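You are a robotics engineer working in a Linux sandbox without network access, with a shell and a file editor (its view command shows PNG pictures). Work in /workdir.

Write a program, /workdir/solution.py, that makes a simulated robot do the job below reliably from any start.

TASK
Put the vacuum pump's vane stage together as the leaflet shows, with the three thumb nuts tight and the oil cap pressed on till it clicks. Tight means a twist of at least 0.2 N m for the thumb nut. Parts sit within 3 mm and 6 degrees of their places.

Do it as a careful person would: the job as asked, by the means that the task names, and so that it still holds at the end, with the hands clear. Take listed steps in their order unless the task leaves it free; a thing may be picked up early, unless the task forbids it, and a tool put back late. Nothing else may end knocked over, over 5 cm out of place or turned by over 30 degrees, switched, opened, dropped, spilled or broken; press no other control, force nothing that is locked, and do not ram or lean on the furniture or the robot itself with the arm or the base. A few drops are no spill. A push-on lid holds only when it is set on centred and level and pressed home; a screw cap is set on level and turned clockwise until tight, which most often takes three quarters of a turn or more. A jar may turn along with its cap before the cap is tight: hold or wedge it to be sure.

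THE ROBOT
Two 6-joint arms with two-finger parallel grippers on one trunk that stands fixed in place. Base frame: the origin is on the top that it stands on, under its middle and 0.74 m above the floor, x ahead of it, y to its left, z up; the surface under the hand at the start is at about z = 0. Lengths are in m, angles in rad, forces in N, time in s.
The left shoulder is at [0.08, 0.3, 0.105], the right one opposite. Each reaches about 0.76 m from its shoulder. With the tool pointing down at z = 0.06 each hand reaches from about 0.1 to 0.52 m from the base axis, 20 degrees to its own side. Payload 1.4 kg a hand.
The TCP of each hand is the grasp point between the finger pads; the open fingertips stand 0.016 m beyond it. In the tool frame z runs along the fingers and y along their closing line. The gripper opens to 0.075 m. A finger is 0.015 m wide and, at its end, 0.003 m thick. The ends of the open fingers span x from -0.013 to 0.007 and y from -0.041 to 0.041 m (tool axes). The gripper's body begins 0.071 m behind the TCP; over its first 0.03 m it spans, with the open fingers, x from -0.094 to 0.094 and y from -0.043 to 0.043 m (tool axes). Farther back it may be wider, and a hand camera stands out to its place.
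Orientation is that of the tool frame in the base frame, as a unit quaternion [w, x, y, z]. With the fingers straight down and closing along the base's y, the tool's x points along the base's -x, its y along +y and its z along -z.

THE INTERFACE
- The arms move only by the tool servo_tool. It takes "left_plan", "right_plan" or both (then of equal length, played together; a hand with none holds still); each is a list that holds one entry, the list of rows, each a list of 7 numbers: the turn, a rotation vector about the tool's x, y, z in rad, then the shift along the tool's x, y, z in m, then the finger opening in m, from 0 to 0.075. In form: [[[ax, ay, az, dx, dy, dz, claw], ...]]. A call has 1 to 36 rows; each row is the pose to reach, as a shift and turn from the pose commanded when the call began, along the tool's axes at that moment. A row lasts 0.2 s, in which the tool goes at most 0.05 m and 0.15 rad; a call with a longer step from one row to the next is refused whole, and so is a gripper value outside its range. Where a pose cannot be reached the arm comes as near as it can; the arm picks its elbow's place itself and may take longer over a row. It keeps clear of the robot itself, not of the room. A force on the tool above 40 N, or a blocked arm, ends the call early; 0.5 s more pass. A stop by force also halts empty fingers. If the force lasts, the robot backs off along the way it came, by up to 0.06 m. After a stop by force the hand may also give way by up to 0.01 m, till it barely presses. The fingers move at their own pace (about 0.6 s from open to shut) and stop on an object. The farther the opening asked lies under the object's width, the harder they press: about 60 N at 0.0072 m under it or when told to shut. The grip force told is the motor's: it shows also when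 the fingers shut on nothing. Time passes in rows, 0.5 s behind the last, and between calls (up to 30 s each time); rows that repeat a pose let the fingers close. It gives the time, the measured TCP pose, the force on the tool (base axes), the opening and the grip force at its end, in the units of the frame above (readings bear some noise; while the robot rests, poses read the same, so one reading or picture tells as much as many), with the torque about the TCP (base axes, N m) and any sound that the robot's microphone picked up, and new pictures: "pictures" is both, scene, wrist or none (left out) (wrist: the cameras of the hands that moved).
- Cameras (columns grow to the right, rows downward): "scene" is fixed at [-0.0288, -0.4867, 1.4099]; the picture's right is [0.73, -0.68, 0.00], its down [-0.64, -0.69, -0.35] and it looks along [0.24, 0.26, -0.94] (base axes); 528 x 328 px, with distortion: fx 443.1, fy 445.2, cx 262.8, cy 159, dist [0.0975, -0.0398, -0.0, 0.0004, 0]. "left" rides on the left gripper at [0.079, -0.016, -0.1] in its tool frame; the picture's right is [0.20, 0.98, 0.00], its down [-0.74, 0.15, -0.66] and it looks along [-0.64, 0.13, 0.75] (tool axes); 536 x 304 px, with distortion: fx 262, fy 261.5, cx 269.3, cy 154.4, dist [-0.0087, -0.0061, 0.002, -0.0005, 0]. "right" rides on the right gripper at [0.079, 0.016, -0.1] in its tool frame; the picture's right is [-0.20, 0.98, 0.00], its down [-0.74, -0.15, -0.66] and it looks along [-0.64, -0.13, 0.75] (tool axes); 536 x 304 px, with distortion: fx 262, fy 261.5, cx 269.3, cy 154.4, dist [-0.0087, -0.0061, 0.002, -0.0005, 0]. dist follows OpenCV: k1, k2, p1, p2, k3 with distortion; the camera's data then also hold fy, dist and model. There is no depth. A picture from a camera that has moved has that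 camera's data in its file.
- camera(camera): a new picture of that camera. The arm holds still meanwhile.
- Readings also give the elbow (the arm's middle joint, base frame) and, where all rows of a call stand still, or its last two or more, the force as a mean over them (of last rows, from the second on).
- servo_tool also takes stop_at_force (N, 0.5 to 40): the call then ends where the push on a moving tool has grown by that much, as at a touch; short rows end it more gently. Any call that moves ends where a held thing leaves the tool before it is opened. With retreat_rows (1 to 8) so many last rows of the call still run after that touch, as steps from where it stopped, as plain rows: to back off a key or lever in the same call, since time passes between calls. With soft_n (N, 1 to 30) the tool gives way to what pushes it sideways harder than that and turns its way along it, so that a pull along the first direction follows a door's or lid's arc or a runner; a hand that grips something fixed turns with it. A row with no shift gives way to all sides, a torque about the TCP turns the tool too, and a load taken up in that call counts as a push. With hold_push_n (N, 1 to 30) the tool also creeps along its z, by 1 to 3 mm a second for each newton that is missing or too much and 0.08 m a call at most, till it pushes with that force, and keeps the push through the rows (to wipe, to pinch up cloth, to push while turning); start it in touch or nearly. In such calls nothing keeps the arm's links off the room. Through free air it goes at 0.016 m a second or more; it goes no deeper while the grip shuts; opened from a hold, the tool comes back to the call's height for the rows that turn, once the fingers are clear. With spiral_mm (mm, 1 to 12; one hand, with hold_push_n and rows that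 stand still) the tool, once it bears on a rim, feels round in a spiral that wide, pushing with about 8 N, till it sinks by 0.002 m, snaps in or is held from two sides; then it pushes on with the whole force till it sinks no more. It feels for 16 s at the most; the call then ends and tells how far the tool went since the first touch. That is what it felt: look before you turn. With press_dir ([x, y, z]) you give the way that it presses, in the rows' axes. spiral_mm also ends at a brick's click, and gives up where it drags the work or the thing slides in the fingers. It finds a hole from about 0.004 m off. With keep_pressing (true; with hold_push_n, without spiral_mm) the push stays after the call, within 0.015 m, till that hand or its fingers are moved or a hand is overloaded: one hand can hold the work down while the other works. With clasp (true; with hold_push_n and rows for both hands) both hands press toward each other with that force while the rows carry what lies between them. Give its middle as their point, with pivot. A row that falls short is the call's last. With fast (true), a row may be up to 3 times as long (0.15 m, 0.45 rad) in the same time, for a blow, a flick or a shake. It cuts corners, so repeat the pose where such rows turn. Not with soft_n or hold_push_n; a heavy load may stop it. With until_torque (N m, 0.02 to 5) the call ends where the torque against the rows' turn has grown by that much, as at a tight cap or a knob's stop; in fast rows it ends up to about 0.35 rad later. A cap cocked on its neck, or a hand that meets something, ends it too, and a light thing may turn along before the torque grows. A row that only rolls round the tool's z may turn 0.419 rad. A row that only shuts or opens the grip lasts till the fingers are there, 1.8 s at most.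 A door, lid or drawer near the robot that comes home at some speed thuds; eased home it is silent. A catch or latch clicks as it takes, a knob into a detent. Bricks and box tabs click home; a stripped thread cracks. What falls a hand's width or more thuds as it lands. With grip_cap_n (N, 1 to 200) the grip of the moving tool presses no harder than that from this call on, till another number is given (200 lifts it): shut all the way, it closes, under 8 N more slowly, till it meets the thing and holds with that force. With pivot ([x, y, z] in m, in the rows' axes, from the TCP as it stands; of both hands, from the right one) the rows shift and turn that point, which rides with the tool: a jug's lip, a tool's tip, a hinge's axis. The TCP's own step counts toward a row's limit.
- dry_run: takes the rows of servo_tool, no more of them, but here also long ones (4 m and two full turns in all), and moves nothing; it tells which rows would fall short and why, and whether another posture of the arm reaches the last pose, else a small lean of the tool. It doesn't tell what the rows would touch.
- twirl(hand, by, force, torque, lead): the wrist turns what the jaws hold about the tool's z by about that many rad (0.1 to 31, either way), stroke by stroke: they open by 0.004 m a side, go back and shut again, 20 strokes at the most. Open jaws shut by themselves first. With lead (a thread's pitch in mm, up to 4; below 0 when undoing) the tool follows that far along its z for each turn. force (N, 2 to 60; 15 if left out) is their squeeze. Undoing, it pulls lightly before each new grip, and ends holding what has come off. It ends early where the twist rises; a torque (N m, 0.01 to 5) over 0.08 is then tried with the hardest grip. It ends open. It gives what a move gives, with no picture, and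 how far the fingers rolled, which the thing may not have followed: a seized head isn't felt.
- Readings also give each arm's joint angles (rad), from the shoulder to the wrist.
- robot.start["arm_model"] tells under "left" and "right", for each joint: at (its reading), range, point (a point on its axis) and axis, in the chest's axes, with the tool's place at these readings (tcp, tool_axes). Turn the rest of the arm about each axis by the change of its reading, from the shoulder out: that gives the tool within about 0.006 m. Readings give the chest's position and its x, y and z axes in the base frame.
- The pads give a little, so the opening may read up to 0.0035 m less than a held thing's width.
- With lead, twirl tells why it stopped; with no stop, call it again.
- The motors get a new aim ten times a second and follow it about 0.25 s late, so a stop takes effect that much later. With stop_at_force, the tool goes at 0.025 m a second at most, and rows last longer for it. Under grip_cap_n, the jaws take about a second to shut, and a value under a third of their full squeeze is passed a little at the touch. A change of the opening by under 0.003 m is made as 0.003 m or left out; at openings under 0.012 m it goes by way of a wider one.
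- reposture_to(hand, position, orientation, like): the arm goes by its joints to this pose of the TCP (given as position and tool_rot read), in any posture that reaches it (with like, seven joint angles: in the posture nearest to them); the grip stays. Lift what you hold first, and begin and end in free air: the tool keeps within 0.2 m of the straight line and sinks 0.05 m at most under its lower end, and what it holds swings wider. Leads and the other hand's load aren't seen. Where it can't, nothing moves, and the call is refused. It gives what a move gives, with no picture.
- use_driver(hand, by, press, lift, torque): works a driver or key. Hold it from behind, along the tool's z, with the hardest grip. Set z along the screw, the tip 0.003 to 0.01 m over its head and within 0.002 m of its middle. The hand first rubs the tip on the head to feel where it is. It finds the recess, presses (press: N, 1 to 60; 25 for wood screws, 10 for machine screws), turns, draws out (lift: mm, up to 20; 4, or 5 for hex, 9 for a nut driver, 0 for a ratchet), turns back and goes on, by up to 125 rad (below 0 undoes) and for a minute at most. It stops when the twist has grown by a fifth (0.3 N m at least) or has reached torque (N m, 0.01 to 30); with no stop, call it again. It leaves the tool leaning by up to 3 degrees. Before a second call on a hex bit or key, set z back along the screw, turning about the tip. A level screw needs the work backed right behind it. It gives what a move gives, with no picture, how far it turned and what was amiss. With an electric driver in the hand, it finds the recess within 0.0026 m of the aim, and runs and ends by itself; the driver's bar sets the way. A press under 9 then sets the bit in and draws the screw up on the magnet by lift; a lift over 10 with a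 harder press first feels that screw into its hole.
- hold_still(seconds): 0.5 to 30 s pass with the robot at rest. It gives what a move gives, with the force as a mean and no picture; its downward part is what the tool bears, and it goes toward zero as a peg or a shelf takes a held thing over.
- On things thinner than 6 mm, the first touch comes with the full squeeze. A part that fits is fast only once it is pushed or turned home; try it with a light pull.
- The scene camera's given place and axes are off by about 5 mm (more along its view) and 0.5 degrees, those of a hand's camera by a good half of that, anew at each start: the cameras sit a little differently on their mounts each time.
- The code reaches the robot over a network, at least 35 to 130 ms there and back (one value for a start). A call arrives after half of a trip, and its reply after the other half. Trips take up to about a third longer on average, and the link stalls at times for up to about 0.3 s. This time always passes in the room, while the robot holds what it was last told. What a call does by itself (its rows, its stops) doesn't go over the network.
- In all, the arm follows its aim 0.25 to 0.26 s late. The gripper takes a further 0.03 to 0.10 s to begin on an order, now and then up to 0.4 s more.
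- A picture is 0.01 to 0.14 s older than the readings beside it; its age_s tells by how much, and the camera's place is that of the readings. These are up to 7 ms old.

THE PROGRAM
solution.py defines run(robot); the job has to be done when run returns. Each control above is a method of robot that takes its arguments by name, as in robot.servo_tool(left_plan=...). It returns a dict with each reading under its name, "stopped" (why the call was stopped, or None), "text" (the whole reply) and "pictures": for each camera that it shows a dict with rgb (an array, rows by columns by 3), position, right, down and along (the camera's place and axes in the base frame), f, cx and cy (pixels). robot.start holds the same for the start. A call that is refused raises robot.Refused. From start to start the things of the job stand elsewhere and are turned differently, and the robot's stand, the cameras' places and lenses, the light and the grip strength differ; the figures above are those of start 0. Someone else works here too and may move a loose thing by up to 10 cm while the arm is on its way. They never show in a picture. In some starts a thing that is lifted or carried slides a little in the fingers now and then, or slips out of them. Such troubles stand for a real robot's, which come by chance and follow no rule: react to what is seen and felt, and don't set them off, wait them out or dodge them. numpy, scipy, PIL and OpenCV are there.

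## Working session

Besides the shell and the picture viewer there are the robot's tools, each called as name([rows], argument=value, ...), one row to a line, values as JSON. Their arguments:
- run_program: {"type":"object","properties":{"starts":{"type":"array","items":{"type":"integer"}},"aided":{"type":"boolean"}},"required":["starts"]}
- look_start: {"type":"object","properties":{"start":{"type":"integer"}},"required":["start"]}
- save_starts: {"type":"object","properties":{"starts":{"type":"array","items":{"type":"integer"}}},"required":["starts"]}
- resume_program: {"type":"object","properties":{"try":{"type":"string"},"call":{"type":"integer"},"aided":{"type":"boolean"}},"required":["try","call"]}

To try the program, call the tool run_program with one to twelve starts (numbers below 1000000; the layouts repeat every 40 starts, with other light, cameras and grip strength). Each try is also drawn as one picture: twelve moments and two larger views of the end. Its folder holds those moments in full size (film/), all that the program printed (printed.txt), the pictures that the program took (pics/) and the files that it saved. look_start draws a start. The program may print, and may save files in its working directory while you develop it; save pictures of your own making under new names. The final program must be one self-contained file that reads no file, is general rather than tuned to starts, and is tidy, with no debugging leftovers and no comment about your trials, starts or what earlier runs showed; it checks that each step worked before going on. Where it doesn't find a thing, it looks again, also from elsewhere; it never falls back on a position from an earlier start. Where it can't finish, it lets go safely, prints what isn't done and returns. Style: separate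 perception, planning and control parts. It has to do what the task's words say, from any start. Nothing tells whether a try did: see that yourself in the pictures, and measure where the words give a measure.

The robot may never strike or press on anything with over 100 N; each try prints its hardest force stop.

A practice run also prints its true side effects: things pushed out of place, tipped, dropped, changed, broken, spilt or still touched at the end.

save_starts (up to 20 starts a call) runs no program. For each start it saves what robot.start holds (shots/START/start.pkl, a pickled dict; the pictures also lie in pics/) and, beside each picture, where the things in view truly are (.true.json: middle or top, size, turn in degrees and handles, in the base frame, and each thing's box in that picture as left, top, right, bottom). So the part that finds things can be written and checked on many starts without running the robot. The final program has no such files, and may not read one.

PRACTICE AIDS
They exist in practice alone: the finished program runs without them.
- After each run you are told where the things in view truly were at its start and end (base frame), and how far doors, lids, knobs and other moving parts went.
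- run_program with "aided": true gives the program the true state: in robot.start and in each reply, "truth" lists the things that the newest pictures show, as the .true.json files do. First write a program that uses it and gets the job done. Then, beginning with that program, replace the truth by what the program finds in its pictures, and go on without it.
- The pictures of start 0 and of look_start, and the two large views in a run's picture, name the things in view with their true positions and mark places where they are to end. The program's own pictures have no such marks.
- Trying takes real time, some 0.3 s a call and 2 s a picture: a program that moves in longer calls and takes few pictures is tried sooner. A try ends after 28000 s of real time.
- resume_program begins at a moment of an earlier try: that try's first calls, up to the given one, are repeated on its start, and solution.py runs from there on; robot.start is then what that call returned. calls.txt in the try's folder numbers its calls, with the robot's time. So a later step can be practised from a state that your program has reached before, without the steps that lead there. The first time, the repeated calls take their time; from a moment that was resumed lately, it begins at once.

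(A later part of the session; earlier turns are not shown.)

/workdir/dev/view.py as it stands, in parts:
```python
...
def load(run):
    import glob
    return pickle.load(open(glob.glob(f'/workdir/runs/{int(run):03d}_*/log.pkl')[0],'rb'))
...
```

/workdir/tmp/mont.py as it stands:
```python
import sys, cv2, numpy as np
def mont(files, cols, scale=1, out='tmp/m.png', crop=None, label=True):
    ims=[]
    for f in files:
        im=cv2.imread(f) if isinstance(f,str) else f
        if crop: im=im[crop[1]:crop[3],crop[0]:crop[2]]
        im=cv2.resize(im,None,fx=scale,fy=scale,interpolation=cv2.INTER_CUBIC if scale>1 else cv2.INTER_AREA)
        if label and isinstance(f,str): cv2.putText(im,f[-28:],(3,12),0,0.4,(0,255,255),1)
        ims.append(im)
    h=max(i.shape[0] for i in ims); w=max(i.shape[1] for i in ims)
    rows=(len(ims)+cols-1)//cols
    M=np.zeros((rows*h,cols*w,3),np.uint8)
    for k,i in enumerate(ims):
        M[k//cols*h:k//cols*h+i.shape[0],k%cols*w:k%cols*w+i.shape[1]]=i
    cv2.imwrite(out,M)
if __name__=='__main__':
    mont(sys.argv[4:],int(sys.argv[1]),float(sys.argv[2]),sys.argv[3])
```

```bash
cd /workdir && cat src/50_planning.py src/60_control.py src/70_job.py
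```

```text
# ======================================================================================
# Planning: free space, routes, and the choice of arm and grip
# ======================================================================================

def stand_shape():
    """The camera mast and the feet of both arms."""
    s = Shape()
    s.cylinder(0, 0, 55, 0, 30)
    s.cylinder(0, 0, 28, 0, 700)
    for y in (-300, 300):
        s.cylinder(60, y, 58, 0, 150)
    return s.finish()


STAND = stand_shape()
HAND_BULK = np.array([[0, 0, -0.03], [-0.04, 0, -0.09], [0.04, 0, -0.09]])
EASY_LOW = np.maximum(JOINT_LOW, [-2.3, -0.5, 0.55, -2, 0.5, -3])


def ease(q):
    """Like joint_margin, but it also keeps the arm from folding onto itself or stretching straight."""
    return np.minimum(joint_margin(q), np.nan_to_num((q - EASY_LOW).min(-1), nan=-1.0))


def between(waypoints, step=0.03):
    """Joint vectors along straight lines through the waypoints, the first one included."""
    parts = [np.asarray(waypoints[:1])]
    for a, b in zip(waypoints, waypoints[1:]):
        parts.append(np.linspace(a, b, int(abs((b - a) * [1, 1, 1, 0.7, 0.6, 0.4]).max() / step) + 2)[1:])
    return np.concatenate(parts)


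class Planner:
    def __init__(self, world):
        self.world, self.random = world, np.random.default_rng(0)

    @staticmethod
    def link_spheres(points):
        """Spheres along the upper arm, the forearm and the wrist."""
        centres = [points[..., a, :] + t * (points[..., a + 1, :] - points[..., a, :])
                   for a, ts in ((1, (0.25, 0.5, 0.75, 1)), (2, (0.25, 0.5, 0.75, 1)), (3, (1,))) for t in ts]
        return np.stack(centres, -2), np.full(len(centres), 0.045)

    def clearance(self, hand, q, gap, ignore=None, alone=False):
        """For a stack of joint vectors: the least distance of the arm and its load from all else."""
        T, points, _ = hand.chain.links(q + hand.error(q))
        spheres, held = hand_spheres(gap), self.world.held_by(hand)
        if held is not None and held is not ignore:
            skin = apply(held.local, np.r_[held.shape.corners, held.shape.points[::8]])
            spheres = np.r_[spheres, np.c_[skin, np.zeros(len(skin))]]
        links, link_radii = self.link_spheres(points)
        own = apply(T, spheres[:, :3])
        least = (norm(own[:, :, None] - links[:, None, :3]) - spheres[:, 3:] - 0.03).min((1, 2))
        least = np.minimum(least, (STAND.distance(own) - spheres[:, 3]).min(1))
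        centres, radii = np.concatenate([own, links[:, 3:]], 1), np.r_[spheres[:, 3], link_radii[3:]]
        least = np.minimum(least, (centres[..., 2] - radii).min(1))
        least = np.minimum(least, STAND.solids[1].distance(links).min(1) - 0.045)
        for other in () if alone else set(self.world.hands.values()) - {hand}:
            T_other, points, _ = other.chain.links(other.q)
            bulk = np.r_[self.link_spheres(points)[0], apply(T_other, HAND_BULK)]
            least = np.minimum(least, (norm(centres[:, :, None] - bulk) - radii[:, None] - 0.075).min((1, 2)))
        for thing in self.world.things:
            if thing is not held and thing is not ignore:
                local = apply(inverse(thing.pose()), centres)
                near = norm(local - thing.shape.middle) - radii < thing.shape.radius + 0.03
                if near.any():
                    distance = np.ones(near.shape)
                    distance[near] = thing.shape.distance(local[near])
                    least = np.minimum(least, (distance - radii).min(1))
        return least

    @staticmethod
    def raised(hand, q, height):
        """The joints with the tool lifted by shoulder and elbow alone."""
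        q = q.copy()
        for _ in range(4):
            J = hand.chain.jacobian(q, hand.chain.tool(q)[:3, 3])[3:, 1:3]
            q[1:3] += np.linalg.solve(J.T @ J + 1e-3 * np.eye(2), J.T @ Z * height / 4)
        return np.clip(q, EASY_LOW + 0.03, JOINT_HIGH - 0.03)

    def is_free(self, hand, path, gap):
        room = self.clearance(hand, path, gap)
        tcp = hand.chain.tool(path)[:, :3, 3]
        needed = np.minimum.reduce([np.full(len(path), 0.014)] + [
            room[k] - 0.002 + 0.2 * np.maximum(norm(tcp - tcp[k]) - 0.03, 0) for k in (0, -1)])
        return bool((room >= needed).all())

    def route(self, hand, goal, gap):
        """A free path of joint vectors from where the arm is to the goal."""
        start, middle = hand.q, (hand.q + goal) / 2
        heights = (0.03, 0.06, 0.1, 0.15)
        detours = [[]] + [[self.raised(hand, middle, h)] for h in heights] + [
            [self.raised(hand, start, a), self.raised(hand, goal, b)] for a in heights for b in heights]
        detours.sort(key=lambda vias: len(between([start, *vias, goal])))
        for _ in range(60):
            via = self.raised(hand, middle + self.random.normal(0, [0.4, 0.4, 0.3, 0.4, 0.2, 0.6]), 0.12)
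            detours.append([self.raised(hand, start, 0.06), via, self.raised(hand, goal, 0.06)])
        for vias in detours:
            path = between([start, *vias, goal])
            if self.is_free(hand, path, gap):
                return path
        raise Trouble("there is no free way for the arm")

    def cost(self, hand, tools, rises, gap, ignore):
        """How awkward each tool pose is, if the tool also has to reach the rises straight above it."""
        flat = tools.reshape(-1, 4, 4)
        _, first, back = np.unique(flat.reshape(len(flat), -1).round(5) + 0.0, axis=0, return_index=True, return_inverse=True)
        q = np.array([hand.joints_for(shift(0, 0, rise) @ flat[first]) for rise in rises])
        margin = ease(q).min(0)
        cost, usable = np.full(len(first), np.inf), margin > 0.07
        if usable.any():
            room = self.clearance(hand, q[0][usable], gap, ignore, alone=True)
            cost[usable] = np.where(room > 0.0008, 30 * np.maximum(0.25 - margin[usable], 0) ** 2
                                    + 0.004 / (np.clip(room, 0, 0.012) + 0.001), np.inf)
        return cost[back.ravel()].reshape(tools.shape[:-2])

    def pick_costs(self, hand, thing, T):
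        kind, cost = thing.kind, thing.kind.costs.copy()
        for width in np.unique(kind.widths):
            same = kind.widths == width
            cost[same] += self.cost(hand, T @ kind.grips[same], (0, 0.03), width + 0.01, thing)
        return cost

    def place_costs(self, hand, thing, goal, low, high):
        """For each grip, the cost of the best of the thing's turns at the goal."""
        kind, cost = thing.kind, np.zeros(len(thing.kind.grips))
        for width in np.unique(kind.widths):
            same = kind.widths == width
            tools = goal @ shift(0, 0, low) @ kind.turns[:, None] @ kind.grips[same]
            cost[same] = self.cost(hand, tools, (0, high - low), width + 0.005, thing).min(0)
        return cost

    def best_grip(self, thing, start, goal, low, high, hands=None):
        """The cheapest way to carry a thing from start to goal in one grip: (cost, hand, grip index)."""
        best = (np.inf, None, None)
        for hand in hands or self.world.hands.values():
            cost = self.pick_costs(hand, thing, start)
            if np.isfinite(cost).any():
                cost = cost + self.place_costs(hand, thing, goal, low, high)
                if cost.min() < best[0]:
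                    best = (cost.min(), hand, cost.argmin())
        return best

    def best_turn(self, hand, thing, goal, low, high):
        """The goal, turned as suits the hand that now holds the thing; None if it is out of reach."""
        turns = thing.kind.turns
        tools = goal @ shift(0, 0, low) @ turns @ inverse(thing.local)
        cost = self.cost(hand, tools, (0, high - low), hand.gap + 0.005, thing)
        return turns[cost.argmin()] if np.isfinite(cost.min()) else None
# ======================================================================================
# Control: moving one arm against the friction of its joints
# ======================================================================================

def read_pose(reply, name):
    w, x, y, z = reply[name + "_tool_rot"]
    return pose(Rotation.from_quat([x, y, z, w]).as_matrix(), reply[name + "_position"])


def read_joints(reply, hand):
    """The joint readings, sharpened by the tool's pose, which is told with more digits."""
    q = np.array(reply[hand.name + "_joint angles"])[[0, 1, 3, 4, 5, 6]]
    T, told = hand.chain.tool(q), read_pose(reply, hand.name)
    miss = np.r_[untwist(told @ inverse(T))[:3], told[:3, 3] - T[:3, 3]]
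    J, weight = hand.chain.jacobian(q, T[:3, 3]), np.repeat([8e-4, 1e-4], 3) ** -2
    return q + np.linalg.solve(J.T @ (J * weight[:, None]) + np.eye(6) / 7e-4 ** 2, J.T @ (weight * miss))


class Arm:
    """Sends joint paths as rows. A joint only moves once its aim leads it by its friction, so each
    aim is put that far ahead; the leads and the droop under a load are learnt along the way."""

    def __init__(self, robot, world, hand):
        self.robot, self.world, self.hand, self.name = robot, world, hand, hand.name
        self.lead = np.array([0.009, 0.024, 0.019, 0.023, 0.02, 0.017])
        self.bias = np.array([0, -0.005, -0.003, 0, 0, 0])
        self.command, self.opening, self.reply = None, 0.075, robot.start
        self.take(robot.start)

    def take(self, reply):
        """Passes a reply's readings and pictures on to the world."""
        self.reply = reply
        for hand in self.world.hands.values():
            hand.moved_to(read_joints(reply, hand))
            hand.gap = reply[hand.name + "_finger_gap"]
        if reply.get("stopped") or any("out of reach" in key for key in reply):
            self.command = None
        if reply is not self.robot.start and self.name in (reply.get("pictures") or {}):
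            self.world.look(self.hand, reply["pictures"][self.name])

    def anchor(self):
        """Makes the commanded pose, which the rows count from, a known one."""
        T = self.hand.chain.tool(self.hand.q + self.bias)
        x, y, z, w = Rotation.from_matrix(T[:3, :3]).as_quat().tolist()
        self.take(self.robot.reposture_to(hand=self.name, position=T[:3, 3].tolist(), orientation=[w, x, y, z]))
        self.command = T

    def send(self, aims, look=False, openings=None, **options):
        """Runs through the joint aims, one row each, with more rows where a step is too long."""
        if self.command is None:
            self.anchor()
        chain = self.hand.chain
        openings = np.broadcast_to(self.opening if openings is None else openings, len(aims))
        rows, last = [], self.command
        for T, opening in zip(chain.tool(np.asarray(aims)), openings):
            step = untwist(inverse(last) @ T)
            count = int(max(norm(step[:3]) / 0.148, norm(step[3:]) / 0.049)) + 1
            rows += [(last @ twist(step * k / count), float(opening)) for k in range(1, count + 1)]
            last = T
        self.opening = float(openings[-1])
        while rows and self.command is not None:
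            now, rows = rows[:36], rows[36:]
            plan = [[*untwist(inverse(self.command) @ T).tolist(), opening] for T, opening in now]
            self.command = now[-1][0]
            self.take(self.robot.servo_tool(**{self.name + "_plan": [plan]}, **options,
                                            pictures="wrist" if look and not rows else "none"))
        return self.command is not None

    def paced(self, path, stride):
        """The path cut into rows of even length that start and end gently."""
        T = self.hand.chain.tool(path)
        turn = np.arccos(np.clip((np.einsum("nij,nij->n", T[1:, :3, :3], T[:-1, :3, :3]) - 1) / 2, -1, 1))
        along = np.r_[0, np.cumsum(np.maximum(norm(np.diff(T[:, :3, 3], axis=0)) / stride, turn / 0.125))]
        marks = np.cumsum(np.r_[0.5, np.ones(max(0, int(np.ceil(along[-1] - 1)))), 0.5])
        return np.array([np.interp(marks / marks[-1] * along[-1], along, joint) for joint in path.T]).T

    def follow(self, path, stride=0.04, look=False, learn=True, **options):
        """Follows a path of joint vectors that begins where the arm is."""
        start = self.hand.q
        marks = self.paced(np.asarray(path), stride)
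        steps = np.diff(marks, axis=0, prepend=start[None])
        heading = np.clip(steps / 0.0008, -1, 1)
        aims = marks + self.bias + heading * self.lead
        aims = np.r_[[start + self.bias + heading[0] * self.lead], aims, aims[-1:], [marks[-1] + self.bias]]
        done = self.send(np.clip(aims, JOINT_LOW + 0.003, JOINT_HIGH - 0.003), look, **options)
        trace("follow", self, start, marks, aims, learn)
        return done

    def line_to(self, tool):
        """The path that takes the true tool straight to a pose."""
        start = self.hand.pose()
        step = untwist(inverse(start) @ tool)
        count = int(max(norm(step[:3]) / 0.1, norm(step[3:]) / 0.01)) + 1
        path = self.hand.joints_for(np.array([start @ twist(step * k / count) for k in range(1, count + 1)]))
        if joint_margin(path).min() < -0.01:
            raise Trouble("the arm cannot reach that pose")
        return np.r_[[self.hand.q], path]

    def move(self, tool, stride=0.012, **options):
        return self.follow(self.line_to(tool), stride, **options)

    def rest(self, opening=None, rows=1, look=False, **options):
        """Stays put, perhaps to move the fingers or to take a picture."""
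        return self.send([self.hand.q + self.bias] * rows, look, opening, **options)
# ======================================================================================
# The job
# ======================================================================================

PARKED = np.array([-0.8, -0.25, 1.55, 1.4, np.pi / 2, 0])


class Seat:
    """A place for a thing, in the frame of the thing that takes it. Heights count from that place:
    the thing meets the first rim at mouth, and the fingers let go at release."""

    def __init__(self, parent, local, mouth=0.0, release=0.0):
        self.parent, self.local, self.mouth, self.release = parent, local, mouth, release

    def pose(self, height=0.0):
        return (np.eye(4) if self.parent is None else self.parent.pose()) @ self.local @ shift(0, 0, height)

    def offset(self, thing):
        """The twist from the seat to the thing, without the turn that a round thing doesn't show."""
        T = inverse(self.pose()) @ thing.pose()
        return untwist(T @ spin(Z, -yaw_of(T)) if thing.kind.round else T)


class Job:
    def __init__(self, robot):
        self.robot, self.world = robot, World()
        self.planner = Planner(self.world)
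        self.arms = {name: Arm(robot, self.world, hand) for name, hand in self.world.hands.items()}

    def travel(self, arm, goal, opening=None, look=False):
        widest = max(arm.hand.gap, opening or 0)
        path = self.planner.route(arm.hand, goal, widest)
        if opening is not None:
            arm.opening = opening
        arm.follow(path, look=look)

    def use(self, hand):
        """The arm of a hand, once the other arm is out of its way."""
        for arm in self.arms.values():
            if arm.hand is not hand and abs(arm.hand.q - PARKED).max() > 0.1:
                self.travel(arm, PARKED)
        return self.arms[hand.name]

    def pick(self, thing, seat):
        kind = thing.kind
        for _ in range(4):
            before = thing.pose()
            cost, hand, k = self.planner.best_grip(thing, before, seat.pose(), seat.release, seat.mouth + 0.012)
            if hand is None:
                raise Trouble("no grip")
            arm, grip, width = self.use(hand), kind.grips[k], kind.widths[k]
            trace("grip", thing.name, hand.name, cost, "yaw", yaw_of(before @ grip @ DOWN) / DEG, "pitch", np.arcsin(-grip[2, 0]) / DEG, width)
            self.travel(arm, hand.joints_for(shift(0, 0, 0.03) @ before @ grip), min(width + 0.016, 0.075), look=True)
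            if thing.seen and norm(thing.pose()[:3, 3] - before[:3, 3]) < 0.008:
                break
        for _ in range(3):
            arm.move(thing.pose() @ grip, look=True)
            miss = untwist(inverse(hand.pose()) @ thing.pose() @ grip)
            trace("at grip", miss[:3] / DEG, miss[3:] / MM)
            if norm(miss[3:]) < 1.6 * MM:
                break
        arm.rest(0.0, rows=4)
        self.attach(hand, thing, grip)
        trace("gap", hand.gap / MM, width / MM, arm.reply[hand.name + "_grip_force"])
        arm.move(shift(0, 0, 0.03) @ hand.pose(), look=True)
        trace("in hand", (untwist(thing.local @ grip) / np.repeat([DEG, MM], 3)))
        return arm

    def attach(self, hand, thing, grip):
        """Notes that the pads have squared the thing up and centred it between them."""
        closing, point = grip[:3, 1], grip[:3, 3]
        thing.put(hand, inverse(hand.pose()) @ thing.pose(), spread(1.2, 1.5, 0.7, 0.5))
        rows = np.array([np.r_[np.cross(point, closing), closing] / (0.15 * MM), np.r_[np.cross(Z, closing), 0, 0, 0] / (0.3 * DEG)])
        self.world.belief.update(hand, thing, inverse(grip), rows.T @ rows)
        hand.load = thing.kind.weight

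    def carry(self, arm, thing, seat, height, stride=0.012, look=False, **options):
        """Moves the held thing straight to a height over its seat."""
        goal = seat.pose(height)
        if thing.kind.round:
            goal = goal @ spin(Z, yaw_of(inverse(goal) @ thing.pose()))
        return arm.move(goal @ inverse(thing.local), stride, look=look, **options)

    def present(self, arm, thing, seat):
        hand = arm.hand
        turn = self.planner.best_turn(hand, thing, seat.pose(), seat.release, seat.mouth + 0.012)
        if turn is None:
            raise Trouble("out of reach")
        seat.local = seat.local @ turn
        self.travel(arm, hand.joints_for(seat.pose(seat.mouth + 0.012) @ inverse(thing.local)), look=True)
        self.report(thing, seat, "presented")

    def report(self, thing, seat, what):
        e = seat.offset(thing)
        trace(what, e[:3] / DEG, (e[3:] - [0, 0, seat.mouth]) / MM)
        return e
```

```bash
cd /workdir && cat build.py dev/harness.py dev/truth.py dev/e1.py dev/layouts.py dev/view.py dev/tr; ls runs shots | head -80
```

```text
import glob,sys
src=[open(f).read().rstrip()+'\n' for f in sorted(glob.glob('/workdir/src/*.py'))]
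code='\n\n'.join(src)
open('/workdir/dev/sol.py','w').write(code)
if len(sys.argv)>1:
    if sys.argv[1]=='clean': open('/workdir/solution.py','w').write(code)
    else: open('/workdir/solution.py','w').write(code+'\n\n'+''.join(open('/workdir/dev/'+f+'.py').read()+'\n' for f in ['harness']+sys.argv[1:] if f!='dev'))
import pickle as _pk, time as _time, traceback as _tb
np.set_printoptions(precision=2,suppress=True,linewidth=200)
LOG=[]; EV=[]; _out=open('trace.txt','w'); NCALL=[0]
def say(*a):
    print(f'[{NCALL[0]}]',*a,file=_out,flush=True)
def trace(what,*a):
    if what=='sight':
        hand,thing,fit,T,cov=a
        if fit is not None:
            d=untwist(inverse(T)@fit.T)
            say(f'     see {thing.name[:9]:9s} sup {fit.support:.2f} len {fit.length:4.0f} chi {fit.surprise(T,cov):5.1f}',np.r_[d[:3]/DEG,d[3:]/MM].round(1))
            EV.append(dict(ev='sight',n=NCALL[0],hand=hand.name,name=thing.name,prior=T,fit=fit.T,info=fit.information,support=fit.support,length=fit.length,q=hand.q,gap=hand.gap,load=hand.load,
                held=thing.parent is hand,idx=thing.slot[0],blockers=[(getattr(next((k for k in KINDS_() if k.shape is s),None),'name',None),P) for s,P in W[0].blockers(hand,thing)]))
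    elif what=='follow':
        arm,start,marks,aims,learn=a
        EV.append(dict(ev='follow',n=NCALL[0],hand=arm.name,start=start,marks=marks,aims=aims,end=arm.hand.q,load=arm.hand.load,learn=learn))
    else: say(what,*a)
def KINDS_(): return [v for v in globals().values() if isinstance(v,Kind)]
W=[None]
class Logged:
    def __init__(s,robot): s.robot=robot; s.start=robot.start; s.Refused=robot.Refused; LOG.append(('start',{'n0':0},robot.start))
    def __getattr__(s,name):
        def call(**k):
            t=_time.time()
            try: r=getattr(s.robot,name)(**k)
            except s.robot.Refused as e:
                LOG.append((name,k,str(e))); NCALL[0]+=1; say('REFUSED',name,e); raise
            LOG.append((name,k,r)); NCALL[0]+=1
            h=k.get('hand') or ('left' if 'left_plan' in k else 'right')
            known=('stopped','text','time_s','pictures','truth','chest position','chest axes')
            extra={a:b for a,b in r.items() if a not in known and not a.startswith(('left_','right_')) and 'joints allow' not in a}
            say(f"  {name} {h} rows {len(k.get(h+'_plan',[[]])[0])} t {r.get('time_s')} gap {r.get(h+'_finger_gap')} F {r.get(h+'_ft_force')} M {r.get(h+'_ft_torque')}",r.get('stopped') or '',extra or '')
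            return r
        return call
def dump(): _pk.dump((LOG,EV),open('log.pkl','wb'))
def checkpoint(job):
    arms=list(job.arms.values()); keep=[(a.robot,a.reply) for a in arms]; r=job.robot
    for a in arms: a.robot=None; a.reply=None
    job.robot=None; pic=job.world.picture; job.world.picture=None
    class P(_pk.Pickler):
        def persistent_id(s,o):
            for n,v in globals().items():
                if isinstance(v,Kind) and (o is v or o is v.shape): return n+('' if o is v else '.shape')
                if isinstance(v,type) and o is v: return n
    P(open(f'cp{NCALL[0]}.pkl','wb')).dump(job)
    for a,(x,y) in zip(arms,keep): a.robot=x; a.reply=y
    job.robot=r; job.world.picture=pic; say('CHECKPOINT')
def restore(path,robot):
    class U(_pk.Unpickler):
        def persistent_load(s,n): return eval(n)
    job=U(open(path,'rb')).load(); job.robot=robot; W[0]=job.world
    for a in job.arms.values(): a.robot=robot; a.reply=robot.start
    NCALL[0]=LOG[0][1]['n0']=int(path.split('cp')[-1].split('.')[0]); return job
def truth_init(job,start):
    import json
    T={}
    for c in('scene','left','right'):
        for t in json.load(open(f'/workdir/shots/{start%40}/pics/000_{c}.true.json'))['things']: T[(t['name'],tuple(t['centre']))]=t
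    y0=[-.1,-.2,0,-.1,None,0,0,-.15,.2,-.05,0,-.05,.3,-.1,-.1,-.1,-.1,-.1,.3,.1,.1,-.2,-.1,-.15,-.1,0,0,-.05,0,.1,0,0,-.1,.1,-.3,0,-.05,0,-.1,-.2][start%40]
    w=job.world
    job.pump=w.add(PUMP,shift(.3,y0,.05),spread(.05,2,8,.5))
    r=w.add(PIN_RACK,shift(.38,y0+.31,0),spread(.05,1,3,.3))
    for p in PIN_PLACES: w.add(PIN,shift(np.array(p)*MM),spread(.7,.1,.4,.2),r)
    r=w.add(VANE_RACK,shift(.23,y0-.24,0),spread(.05,1,3,.3))
    for p in VANE_PLACES: w.add(VANE,shift(np.array(p)*MM),spread(.7,1,.4,.2),r)
    for t in T.values():
        k={'slotted rotor':ROTOR,'stator ring':RING,'end cover':COVER,'thumb nut':NUT,'oil cap':CAP}.get(t['name'])
        if k: w.add(k,shift(*t['centre'][:2],0)@spin(Z,(t['yaw']+90)*DEG),spread(.05,.1 if k.round else 2,3,.2))
def calib(job):
    for arm in job.arms.values():
        job.travel(arm,PARKED)
    for arm in job.arms.values():
        h=arm.hand; d=job.pump.pose()[:3,3]-h.chain.base; az=np.arctan2(d[1],d[0]); job.use(h)
        for da,q2,q3,q4,q6 in((0,-.2,1.65,1.4,0),(.2,0.1,1.45,1.4,.9)):
            job.travel(arm,np.array([-h.chain.side*az+da,q2,q3,q4,1.57,q6]),look=True)
def ins(job,thing,seat,tol=.7):
    robot=job.robot
    arm=job.pick(thing,seat); job.present(arm,thing,seat)
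    say('in hand',arm.hand.gap)
    for k in range(4):
        job.carry(arm,thing,seat,seat.mouth+.004,look=True); e=job.report(thing,seat,'hover')
        if norm(e[3:5])<tol*MM: break
    checkpoint(job)
    job.carry(arm,thing,seat,seat.mouth-.006,look=True); e=job.report(thing,seat,'down')
    if e[5]>seat.mouth-.0035:
        d=(inverse(arm.hand.pose())[:3,:3]@-Z).tolist()
        r=robot.servo_tool(**{arm.name+'_plan':[[[0,0,0,0,0,0,0.]]*2]},hold_push_n=8,spiral_mm=4,press_dir=d,pictures='wrist')
        arm.take(r); arm.command=None; e=job.report(thing,seat,'spiral')
    if e[5]<seat.mouth-.0035:
        job.carry(arm,thing,seat,seat.release,look=True); e=job.report(thing,seat,'in')
    if e[5]>seat.release+.004: raise Trouble('stuck')
    arm.rest(arm.hand.gap+.007,rows=3); thing.put(seat.parent,seat.local,spread(.5,2,.5,1)); arm.hand.load=0
    arm.move(shift(0,0,.03)@arm.hand.pose(),look=True); job.report(thing,seat,'left'); say([ (t['name'],t['centre'],t['yaw'],t['tilt']) for t in arm.reply.get('truth',[]) if abs(t['centre'][0]-.3)<.06 and t['centre'][2]>.05])
    checkpoint(job)
def run(robot):
    robot=Logged(robot); job=restore('/workdir/runs/010_start5/cp35.pkl',robot); w=job.world
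    try:
        rotor,ring,cover=w.all(ROTOR)[0],w.all(RING)[0],w.all(COVER)[0]
        ins(job,rotor,Seat(job.pump,shift(-.003,0,0),.0245,0))
        ins(job,ring,Seat(job.pump,np.eye(4),.051,.014))
        for k,v in enumerate(w.all(VANE)):
            ins(job,v,Seat(rotor,spin(Z,k*np.pi/2)@shift(.0185,0,0),.028,.013),.5)
        ins(job,cover,Seat(job.pump,shift(0,0,.028),.023,0))
    except Exception: say(_tb.format_exc()); print(_tb.format_exc())
    dump()
import json,numpy as np
Y0=[-.1,-.2,0,-.1,None,0,0,-.15,.2,-.05,0,-.05,.3,-.1,-.1,-.1,-.1,-.1,.3,.1,.1,-.2,-.1,-.15,-.1,0,0,-.05,0,.1,0,0,-.1,.1,-.3,0,-.05,0,-.1,-.2]
def layout(s):
    T={}
    for c in('scene','left','right'):
        for t in json.load(open(f'/workdir/shots/{s%40}/pics/000_{c}.true.json'))['things']: T[(t['name'],tuple(t['centre']))]=t
    return list(T.values())
import sys,pickle; sys.path.insert(0,'/workdir/dev'); sys.path.insert(0,'/workdir/tmp')
from sol import *
import sol
from mont import mont
KIND={v.name:v for v in vars(sol).values() if isinstance(v,Kind)}
def load(run):
    import glob
    return pickle.load(open(glob.glob(f'/workdir/runs/{int(run):03d}_*/log.pkl')[0],'rb'))
def picof(LOG,n):
    off=getattr(LOG,'off',0); P=LOG[n][2]['pictures']; h=[k for k in P if k!='scene'][0]; return P[h],h
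def blockers(e):
    return [((KIND[n].shape if n else finger_shape(e['gap'],-.0164 if e['hand']=='left' else .0164)),P) for n,P in e['blockers']]
def show(LOG,EV,n,s=1.5,w=800,h=456,at=None,marks=True,n0=0,gamma=.8):
    p,hand=picof(LOG,n-n0); pic=Picture(p,48); c=np.array([268,152.])
    E=[e for e in EV if e['ev']=='sight' and e['n']==n]
    if at is not None:
        c=pic.project(apply(inverse(Hand(Belief(),hand).camera.local),np.array([[0,0,at]])))[0]
    M=np.array([[-s,0,w/2+c[0]*s],[0,-s,h/2+c[1]*s]],float)
    im=cv2.warpAffine((255*(p['rgb'][:,:,::-1]/255.)**gamma).astype(np.uint8),M,(w,h),flags=cv2.INTER_LANCZOS4)
    for e in E if marks else []:
        o=Outline(pic,KIND[e['name']].shape,e['fit'],blockers(e))
        col=(0,0,255) if e['support']<.45 else (0,255,255) if e['held'] else (0,200,0)
        for u in o.at(e['fit'])[0]@M[:,:2].T+M[:,2]: cv2.circle(im,(int(u[0]*4),int(u[1]*4)),3,col,-1,cv2.LINE_AA,2)
    cv2.putText(im,str(n),(4,16),0,.55,(255,0,255),2); return im
if __name__=='__main__':
    import argparse
    a=argparse.ArgumentParser(); a.add_argument('run'); a.add_argument('ns',nargs='+',type=int); a.add_argument('-s',type=float,default=1.2); a.add_argument('-z',type=float); a.add_argument('-c',type=int,default=3); a.add_argument('-n',action='store_true'); a.add_argument('-W',type=int); a.add_argument('-H',type=int)
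    a=a.parse_args(); LOG,EV=load(a.run); n0=LOG[0][1].get('n0',0)
    w,h=(int(536*a.s),int(304*a.s)) if a.z is None else (a.W or 520,a.H or 420)
    mont([show(LOG,EV,n,a.s,w,h,None if a.z is None else a.z*MM,not a.n,n0) for n in a.ns],a.c,1,'/workdir/tmp/a.png')
#!/bin/bash
# usage: tr run [from] [to] [v]
f=$(ls -d /workdir/runs/$(printf %03d $1)_*)/trace.txt
awk -F'[][]' -v a=${2:-0} -v b=${3:-99999} '/^\[[0-9]+\]/{n=$2} n>=a&&n<=b' $f | if [ "$4" = v ]; then cat; elif [ "$4" = m ]; then grep -v "     see "; else grep -v -e "     see " -e "servo_tool.*\]  $" -e reposture; fi | cut -c1-${COLS:-200}
runs:
003_start1
004_start2
005_start2
006_start2
007_start2
008_start5
009_start5
010_start5
011_start5
012_start5

shots:
0
1
10
11
12
13
14
15
16
17
18
19
2
20
21
22
23
24
25
26
27
28
29
3
30
31
32
33
34
35
36
37
38
39
4
5
6
7
8
9
```

View /workdir/start0/pics/000_scene.png

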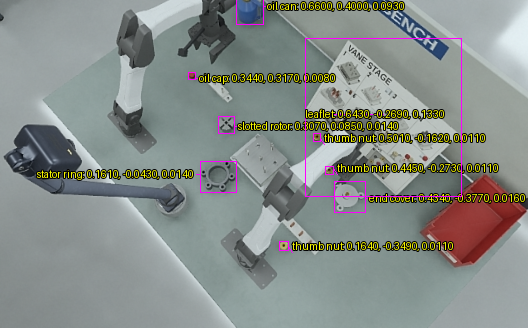

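```bash
cd /workdir && ls runs/012_start5 && tail -15 runs/012_start5/calls.txt | cut -c1-200 && dev/tr 12 44 99 m | tail -30; python - <<'E'
import sys; sys.path.insert(0,'dev')
from view import *
LOG,EV=load(12)
for n,(name,k,r) in enumerate(LOG):
    if isinstance(r,dict) and r.get('truth'):
        print(n,[(t['name'],t['centre'],t['yaw']) for t in r['truth'] if 'ring' in t['name']])
print(LOG[-1][2]['text'])
E
```

```text
calls.txt
cp44.pkl
cp48.pkl
cp59.pkl
cp63.pkl
film
film.png
log.pkl
pics
printed.txt
solution.py
trace.txt
56 166.9 s servo_tool
57 168.9 s servo_tool
58 174.0 s servo_tool
59 175.7 s servo_tool
60 177.5 s servo_tool
61 179.7 s servo_tool
62 181.0 s servo_tool
63 183.0 s servo_tool
64 187.4 s servo_tool
65 193.1 s servo_tool
66 195.2 s servo_tool
67 197.0 s servo_tool
68 198.8 s servo_tool
69 200.4 s servo_tool
70 202.4 s servo_tool
[61] in [0.01 0.07 0.2 ] [ -1.09   0.81 -37.6 ]
[62]   servo_tool left rows 3 t 181.0 gap 0.0059 F [0.5, -2.1, 0.0] M [0.01, 0.02, 0.06]  
[63]   servo_tool left rows 7 t 183.0 gap 0.0059 F [-0.3, 0.1, -1.3] M [-0.03, 0.02, 0.0]  
[63] left [0. 0. 0.] [  0.   0. -51.]
[63] [('dowel pin', [0.323, -0.04, 0.061], -75.0, 2), ('dowel pin', [0.323, 0.041, 0.06], -150.0, 2), ('slotted rotor', [0.297, 0.0, 0.066], 0.0, 0)]
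[63] CHECKPOINT
[64]   servo_tool left rows 17 t 187.4 gap 0.0059 F [-0.5, 0.5, -0.3] M [-0.02, 0.03, 0.0]  
[64] grip vane right 3.44527512836273 yaw 89.87866665520845 pitch 29.999999999999996 0.0154
[65]   servo_tool right rows 24 t 193.1 gap 0.0311 F [-0.8, 0.8, 0.7] M [-0.02, 0.02, -0.04]  
[66]   servo_tool right rows 7 t 195.2 gap 0.0311 F [-0.1, -1.2, 0.2] M [-0.01, 0.01, 0.02]  
[66] at grip [ 1.39 -0.07 -0.78] [-4.83 -6.   -1.68]
[67]   servo_tool right rows 5 t 197.0 gap 0.0311 F [-1.1, 0.4, -0.5] M [0.04, -0.01, 0.01]  
[67] at grip [-0.11 -0.66  0.48] [-4.01 -2.29  2.2 ]
[68]   servo_tool right rows 5 t 198.8 gap 0.0311 F [-0.1, -0.1, -0.5] M [0.0, 0.01, 0.02]  
[68] at grip [ 0.51 -0.52 -0.37] [-7.38 -2.19  1.72]
[69]   servo_tool right rows 4 t 200.4 gap 0.0144 F [0.4, 1.5, 0.3] M [-0.02, -0.02, 0.08]  
[69] gap 14.399999999999999 15.4 51.1
[70]   servo_tool right rows 7 t 202.4 gap 0.0144 F [-1.3, 0.3, 0.0] M [0.02, -0.04, -0.02]  
[70] in hand [ 0.5   2.92  0.41 -9.13 -0.15  1.5 ]
[70] Traceback (most recent call last):
  File "solution.py", line 1273, in run
    ins(job,v,Seat(rotor,spin(Z,k*np.pi/2)@shift(.0185,0,0),.028,.013),.5)
    ~~~^^^^^^^^^^^^^^^^^^^^^^^^^^^^^^^^^^^^^^^^^^^^^^^^^^^^^^^^^^^^^^^^^^^
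  File "solution.py", line 1249, in ins
    arm=job.pick(thing,seat); job.present(arm,thing,seat)
                              ~~~~~~~~~~~^^^^^^^^^^^^^^^^
  File "solution.py", line 1159, in present
    raise Trouble("out of reach")
<run_path>.Trouble: out of reach

0 [('stator ring', [0.155, 0.139, 0.014], 162.0)]
1 [('stator ring', [0.155, 0.139, 0.014], 162.0)]
2 [('stator ring', [0.155, 0.139, 0.014], 162.0)]
3 [('stator ring', [0.155, 0.139, 0.014], 162.0)]
4 [('stator ring', [0.155, 0.139, 0.014], 162.0)]
5 [('stator ring', [0.155, 0.139, 0.014], 162.0)]
6 [('stator ring', [0.155, 0.139, 0.014], 162.0)]
7 [('stator ring', [0.155, 0.139, 0.014], 162.0)]
8 [('stator ring', [0.155, 0.139, 0.014], 162.0)]
9 [('stator ring', [0.155, 0.139, 0.014], 162.0)]
10 [('stator ring', [0.155, 0.139, 0.014], 162.0)]
11 [('stator ring', [0.155, 0.139, 0.014], 162.0)]
12 [('stator ring', [0.155, 0.139, 0.014], 162.0)]
13 [('stator ring', [0.155, 0.139, 0.014], 162.0)]
14 [('stator ring', [0.155, 0.139, 0.014], 162.0)]
15 [('stator ring', [0.154, 0.067, 0.014], 163.0)]
16 [('stator ring', [0.154, 0.067, 0.014], 163.0)]
17 [('stator ring', [0.154, 0.067, 0.014], 163.0)]
18 [('stator ring', [0.154, 0.067, 0.014], 163.0)]
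19 [('stator ring', [0.154, 0.067, 0.014], 163.0)]
20 [('stator ring', [0.154, 0.067, 0.014], 163.0)]
21 [('stator ring', [0.154, 0.067, 0.014], 163.0)]
22 [('stator ring', [0.154, 0.067, 0.014], 163.0)]
23 [('stator ring', [0.154, 0.067, 0.014], 163.0)]
24 [('stator ring', [0.154, 0.067, 0.014], 163.0)]
25 [('stator ring', [0.154, 0.067, 0.014], 163.0)]
26 [('stator ring', [0.154, 0.067, 0.014], 163.0)]
27 [('stator ring', [0.154, 0.067, 0.014], 163.0)]
28 [('stator ring', [0.154, 0.067, 0.014], 163.0)]
29 [('stator ring', [0.154, 0.067, 0.014], 163.0)]
30 [('stator ring', [0.154, 0.067, 0.014], 163.0)]
31 [('stator ring', [0.154, 0.067, 0.014], 163.0)]
32 [('stator ring', [0.154, 0.067, 0.014], 163.0)]
33 [('stator ring', [0.154, 0.067, 0.014], 163.0)]
34 [('stator ring', [0.154, 0.067, 0.014], 163.0)]
35 [('stator ring', [0.154, 0.067, 0.014], 163.0)]
time_s: 202.4
left_position: [0.2246, 0.4698, 0.2494]
left_tool_rot: [0.205, -0.381, 0.897, 0.089]
left_ft_force: [-1.0, -0.5, -0.7]
left_ft_torque: [-0.05, -0.01, 0.01]
left_finger_gap: 0.0059
left_grip_force: 0.1
left_joint angles: [-0.798, -0.26, 0.0, 1.555, 1.396, 1.578, 0.003]
left_elbow: [0.0261, 0.2659, 0.3598]
right_position: [0.2248, -0.3123, 0.0641]
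right_tool_rot: [0.171, -0.647, 0.722, 0.177]
right_ft_force: [-1.3, 0.3, 0.0]
right_ft_torque: [0.02, -0.04, -0.02]
right_finger_gap: 0.0144
right_grip_force: 50.5
right_joint angles: [-0.307, -0.314, 0.0, 2.332, 1.269, 1.094, -1.805]
right_elbow: [0.001, -0.281, 0.356]
right joints allow a turn about the tool's z of: [4.189, -0.175]
chest position: [-0.0001, -0.0001, 0.1051]
chest axes: [[1.0, 0.0, 0.0], [0.0, 1.0, 0.0], [0.0, 0.0, 1.0]]
```

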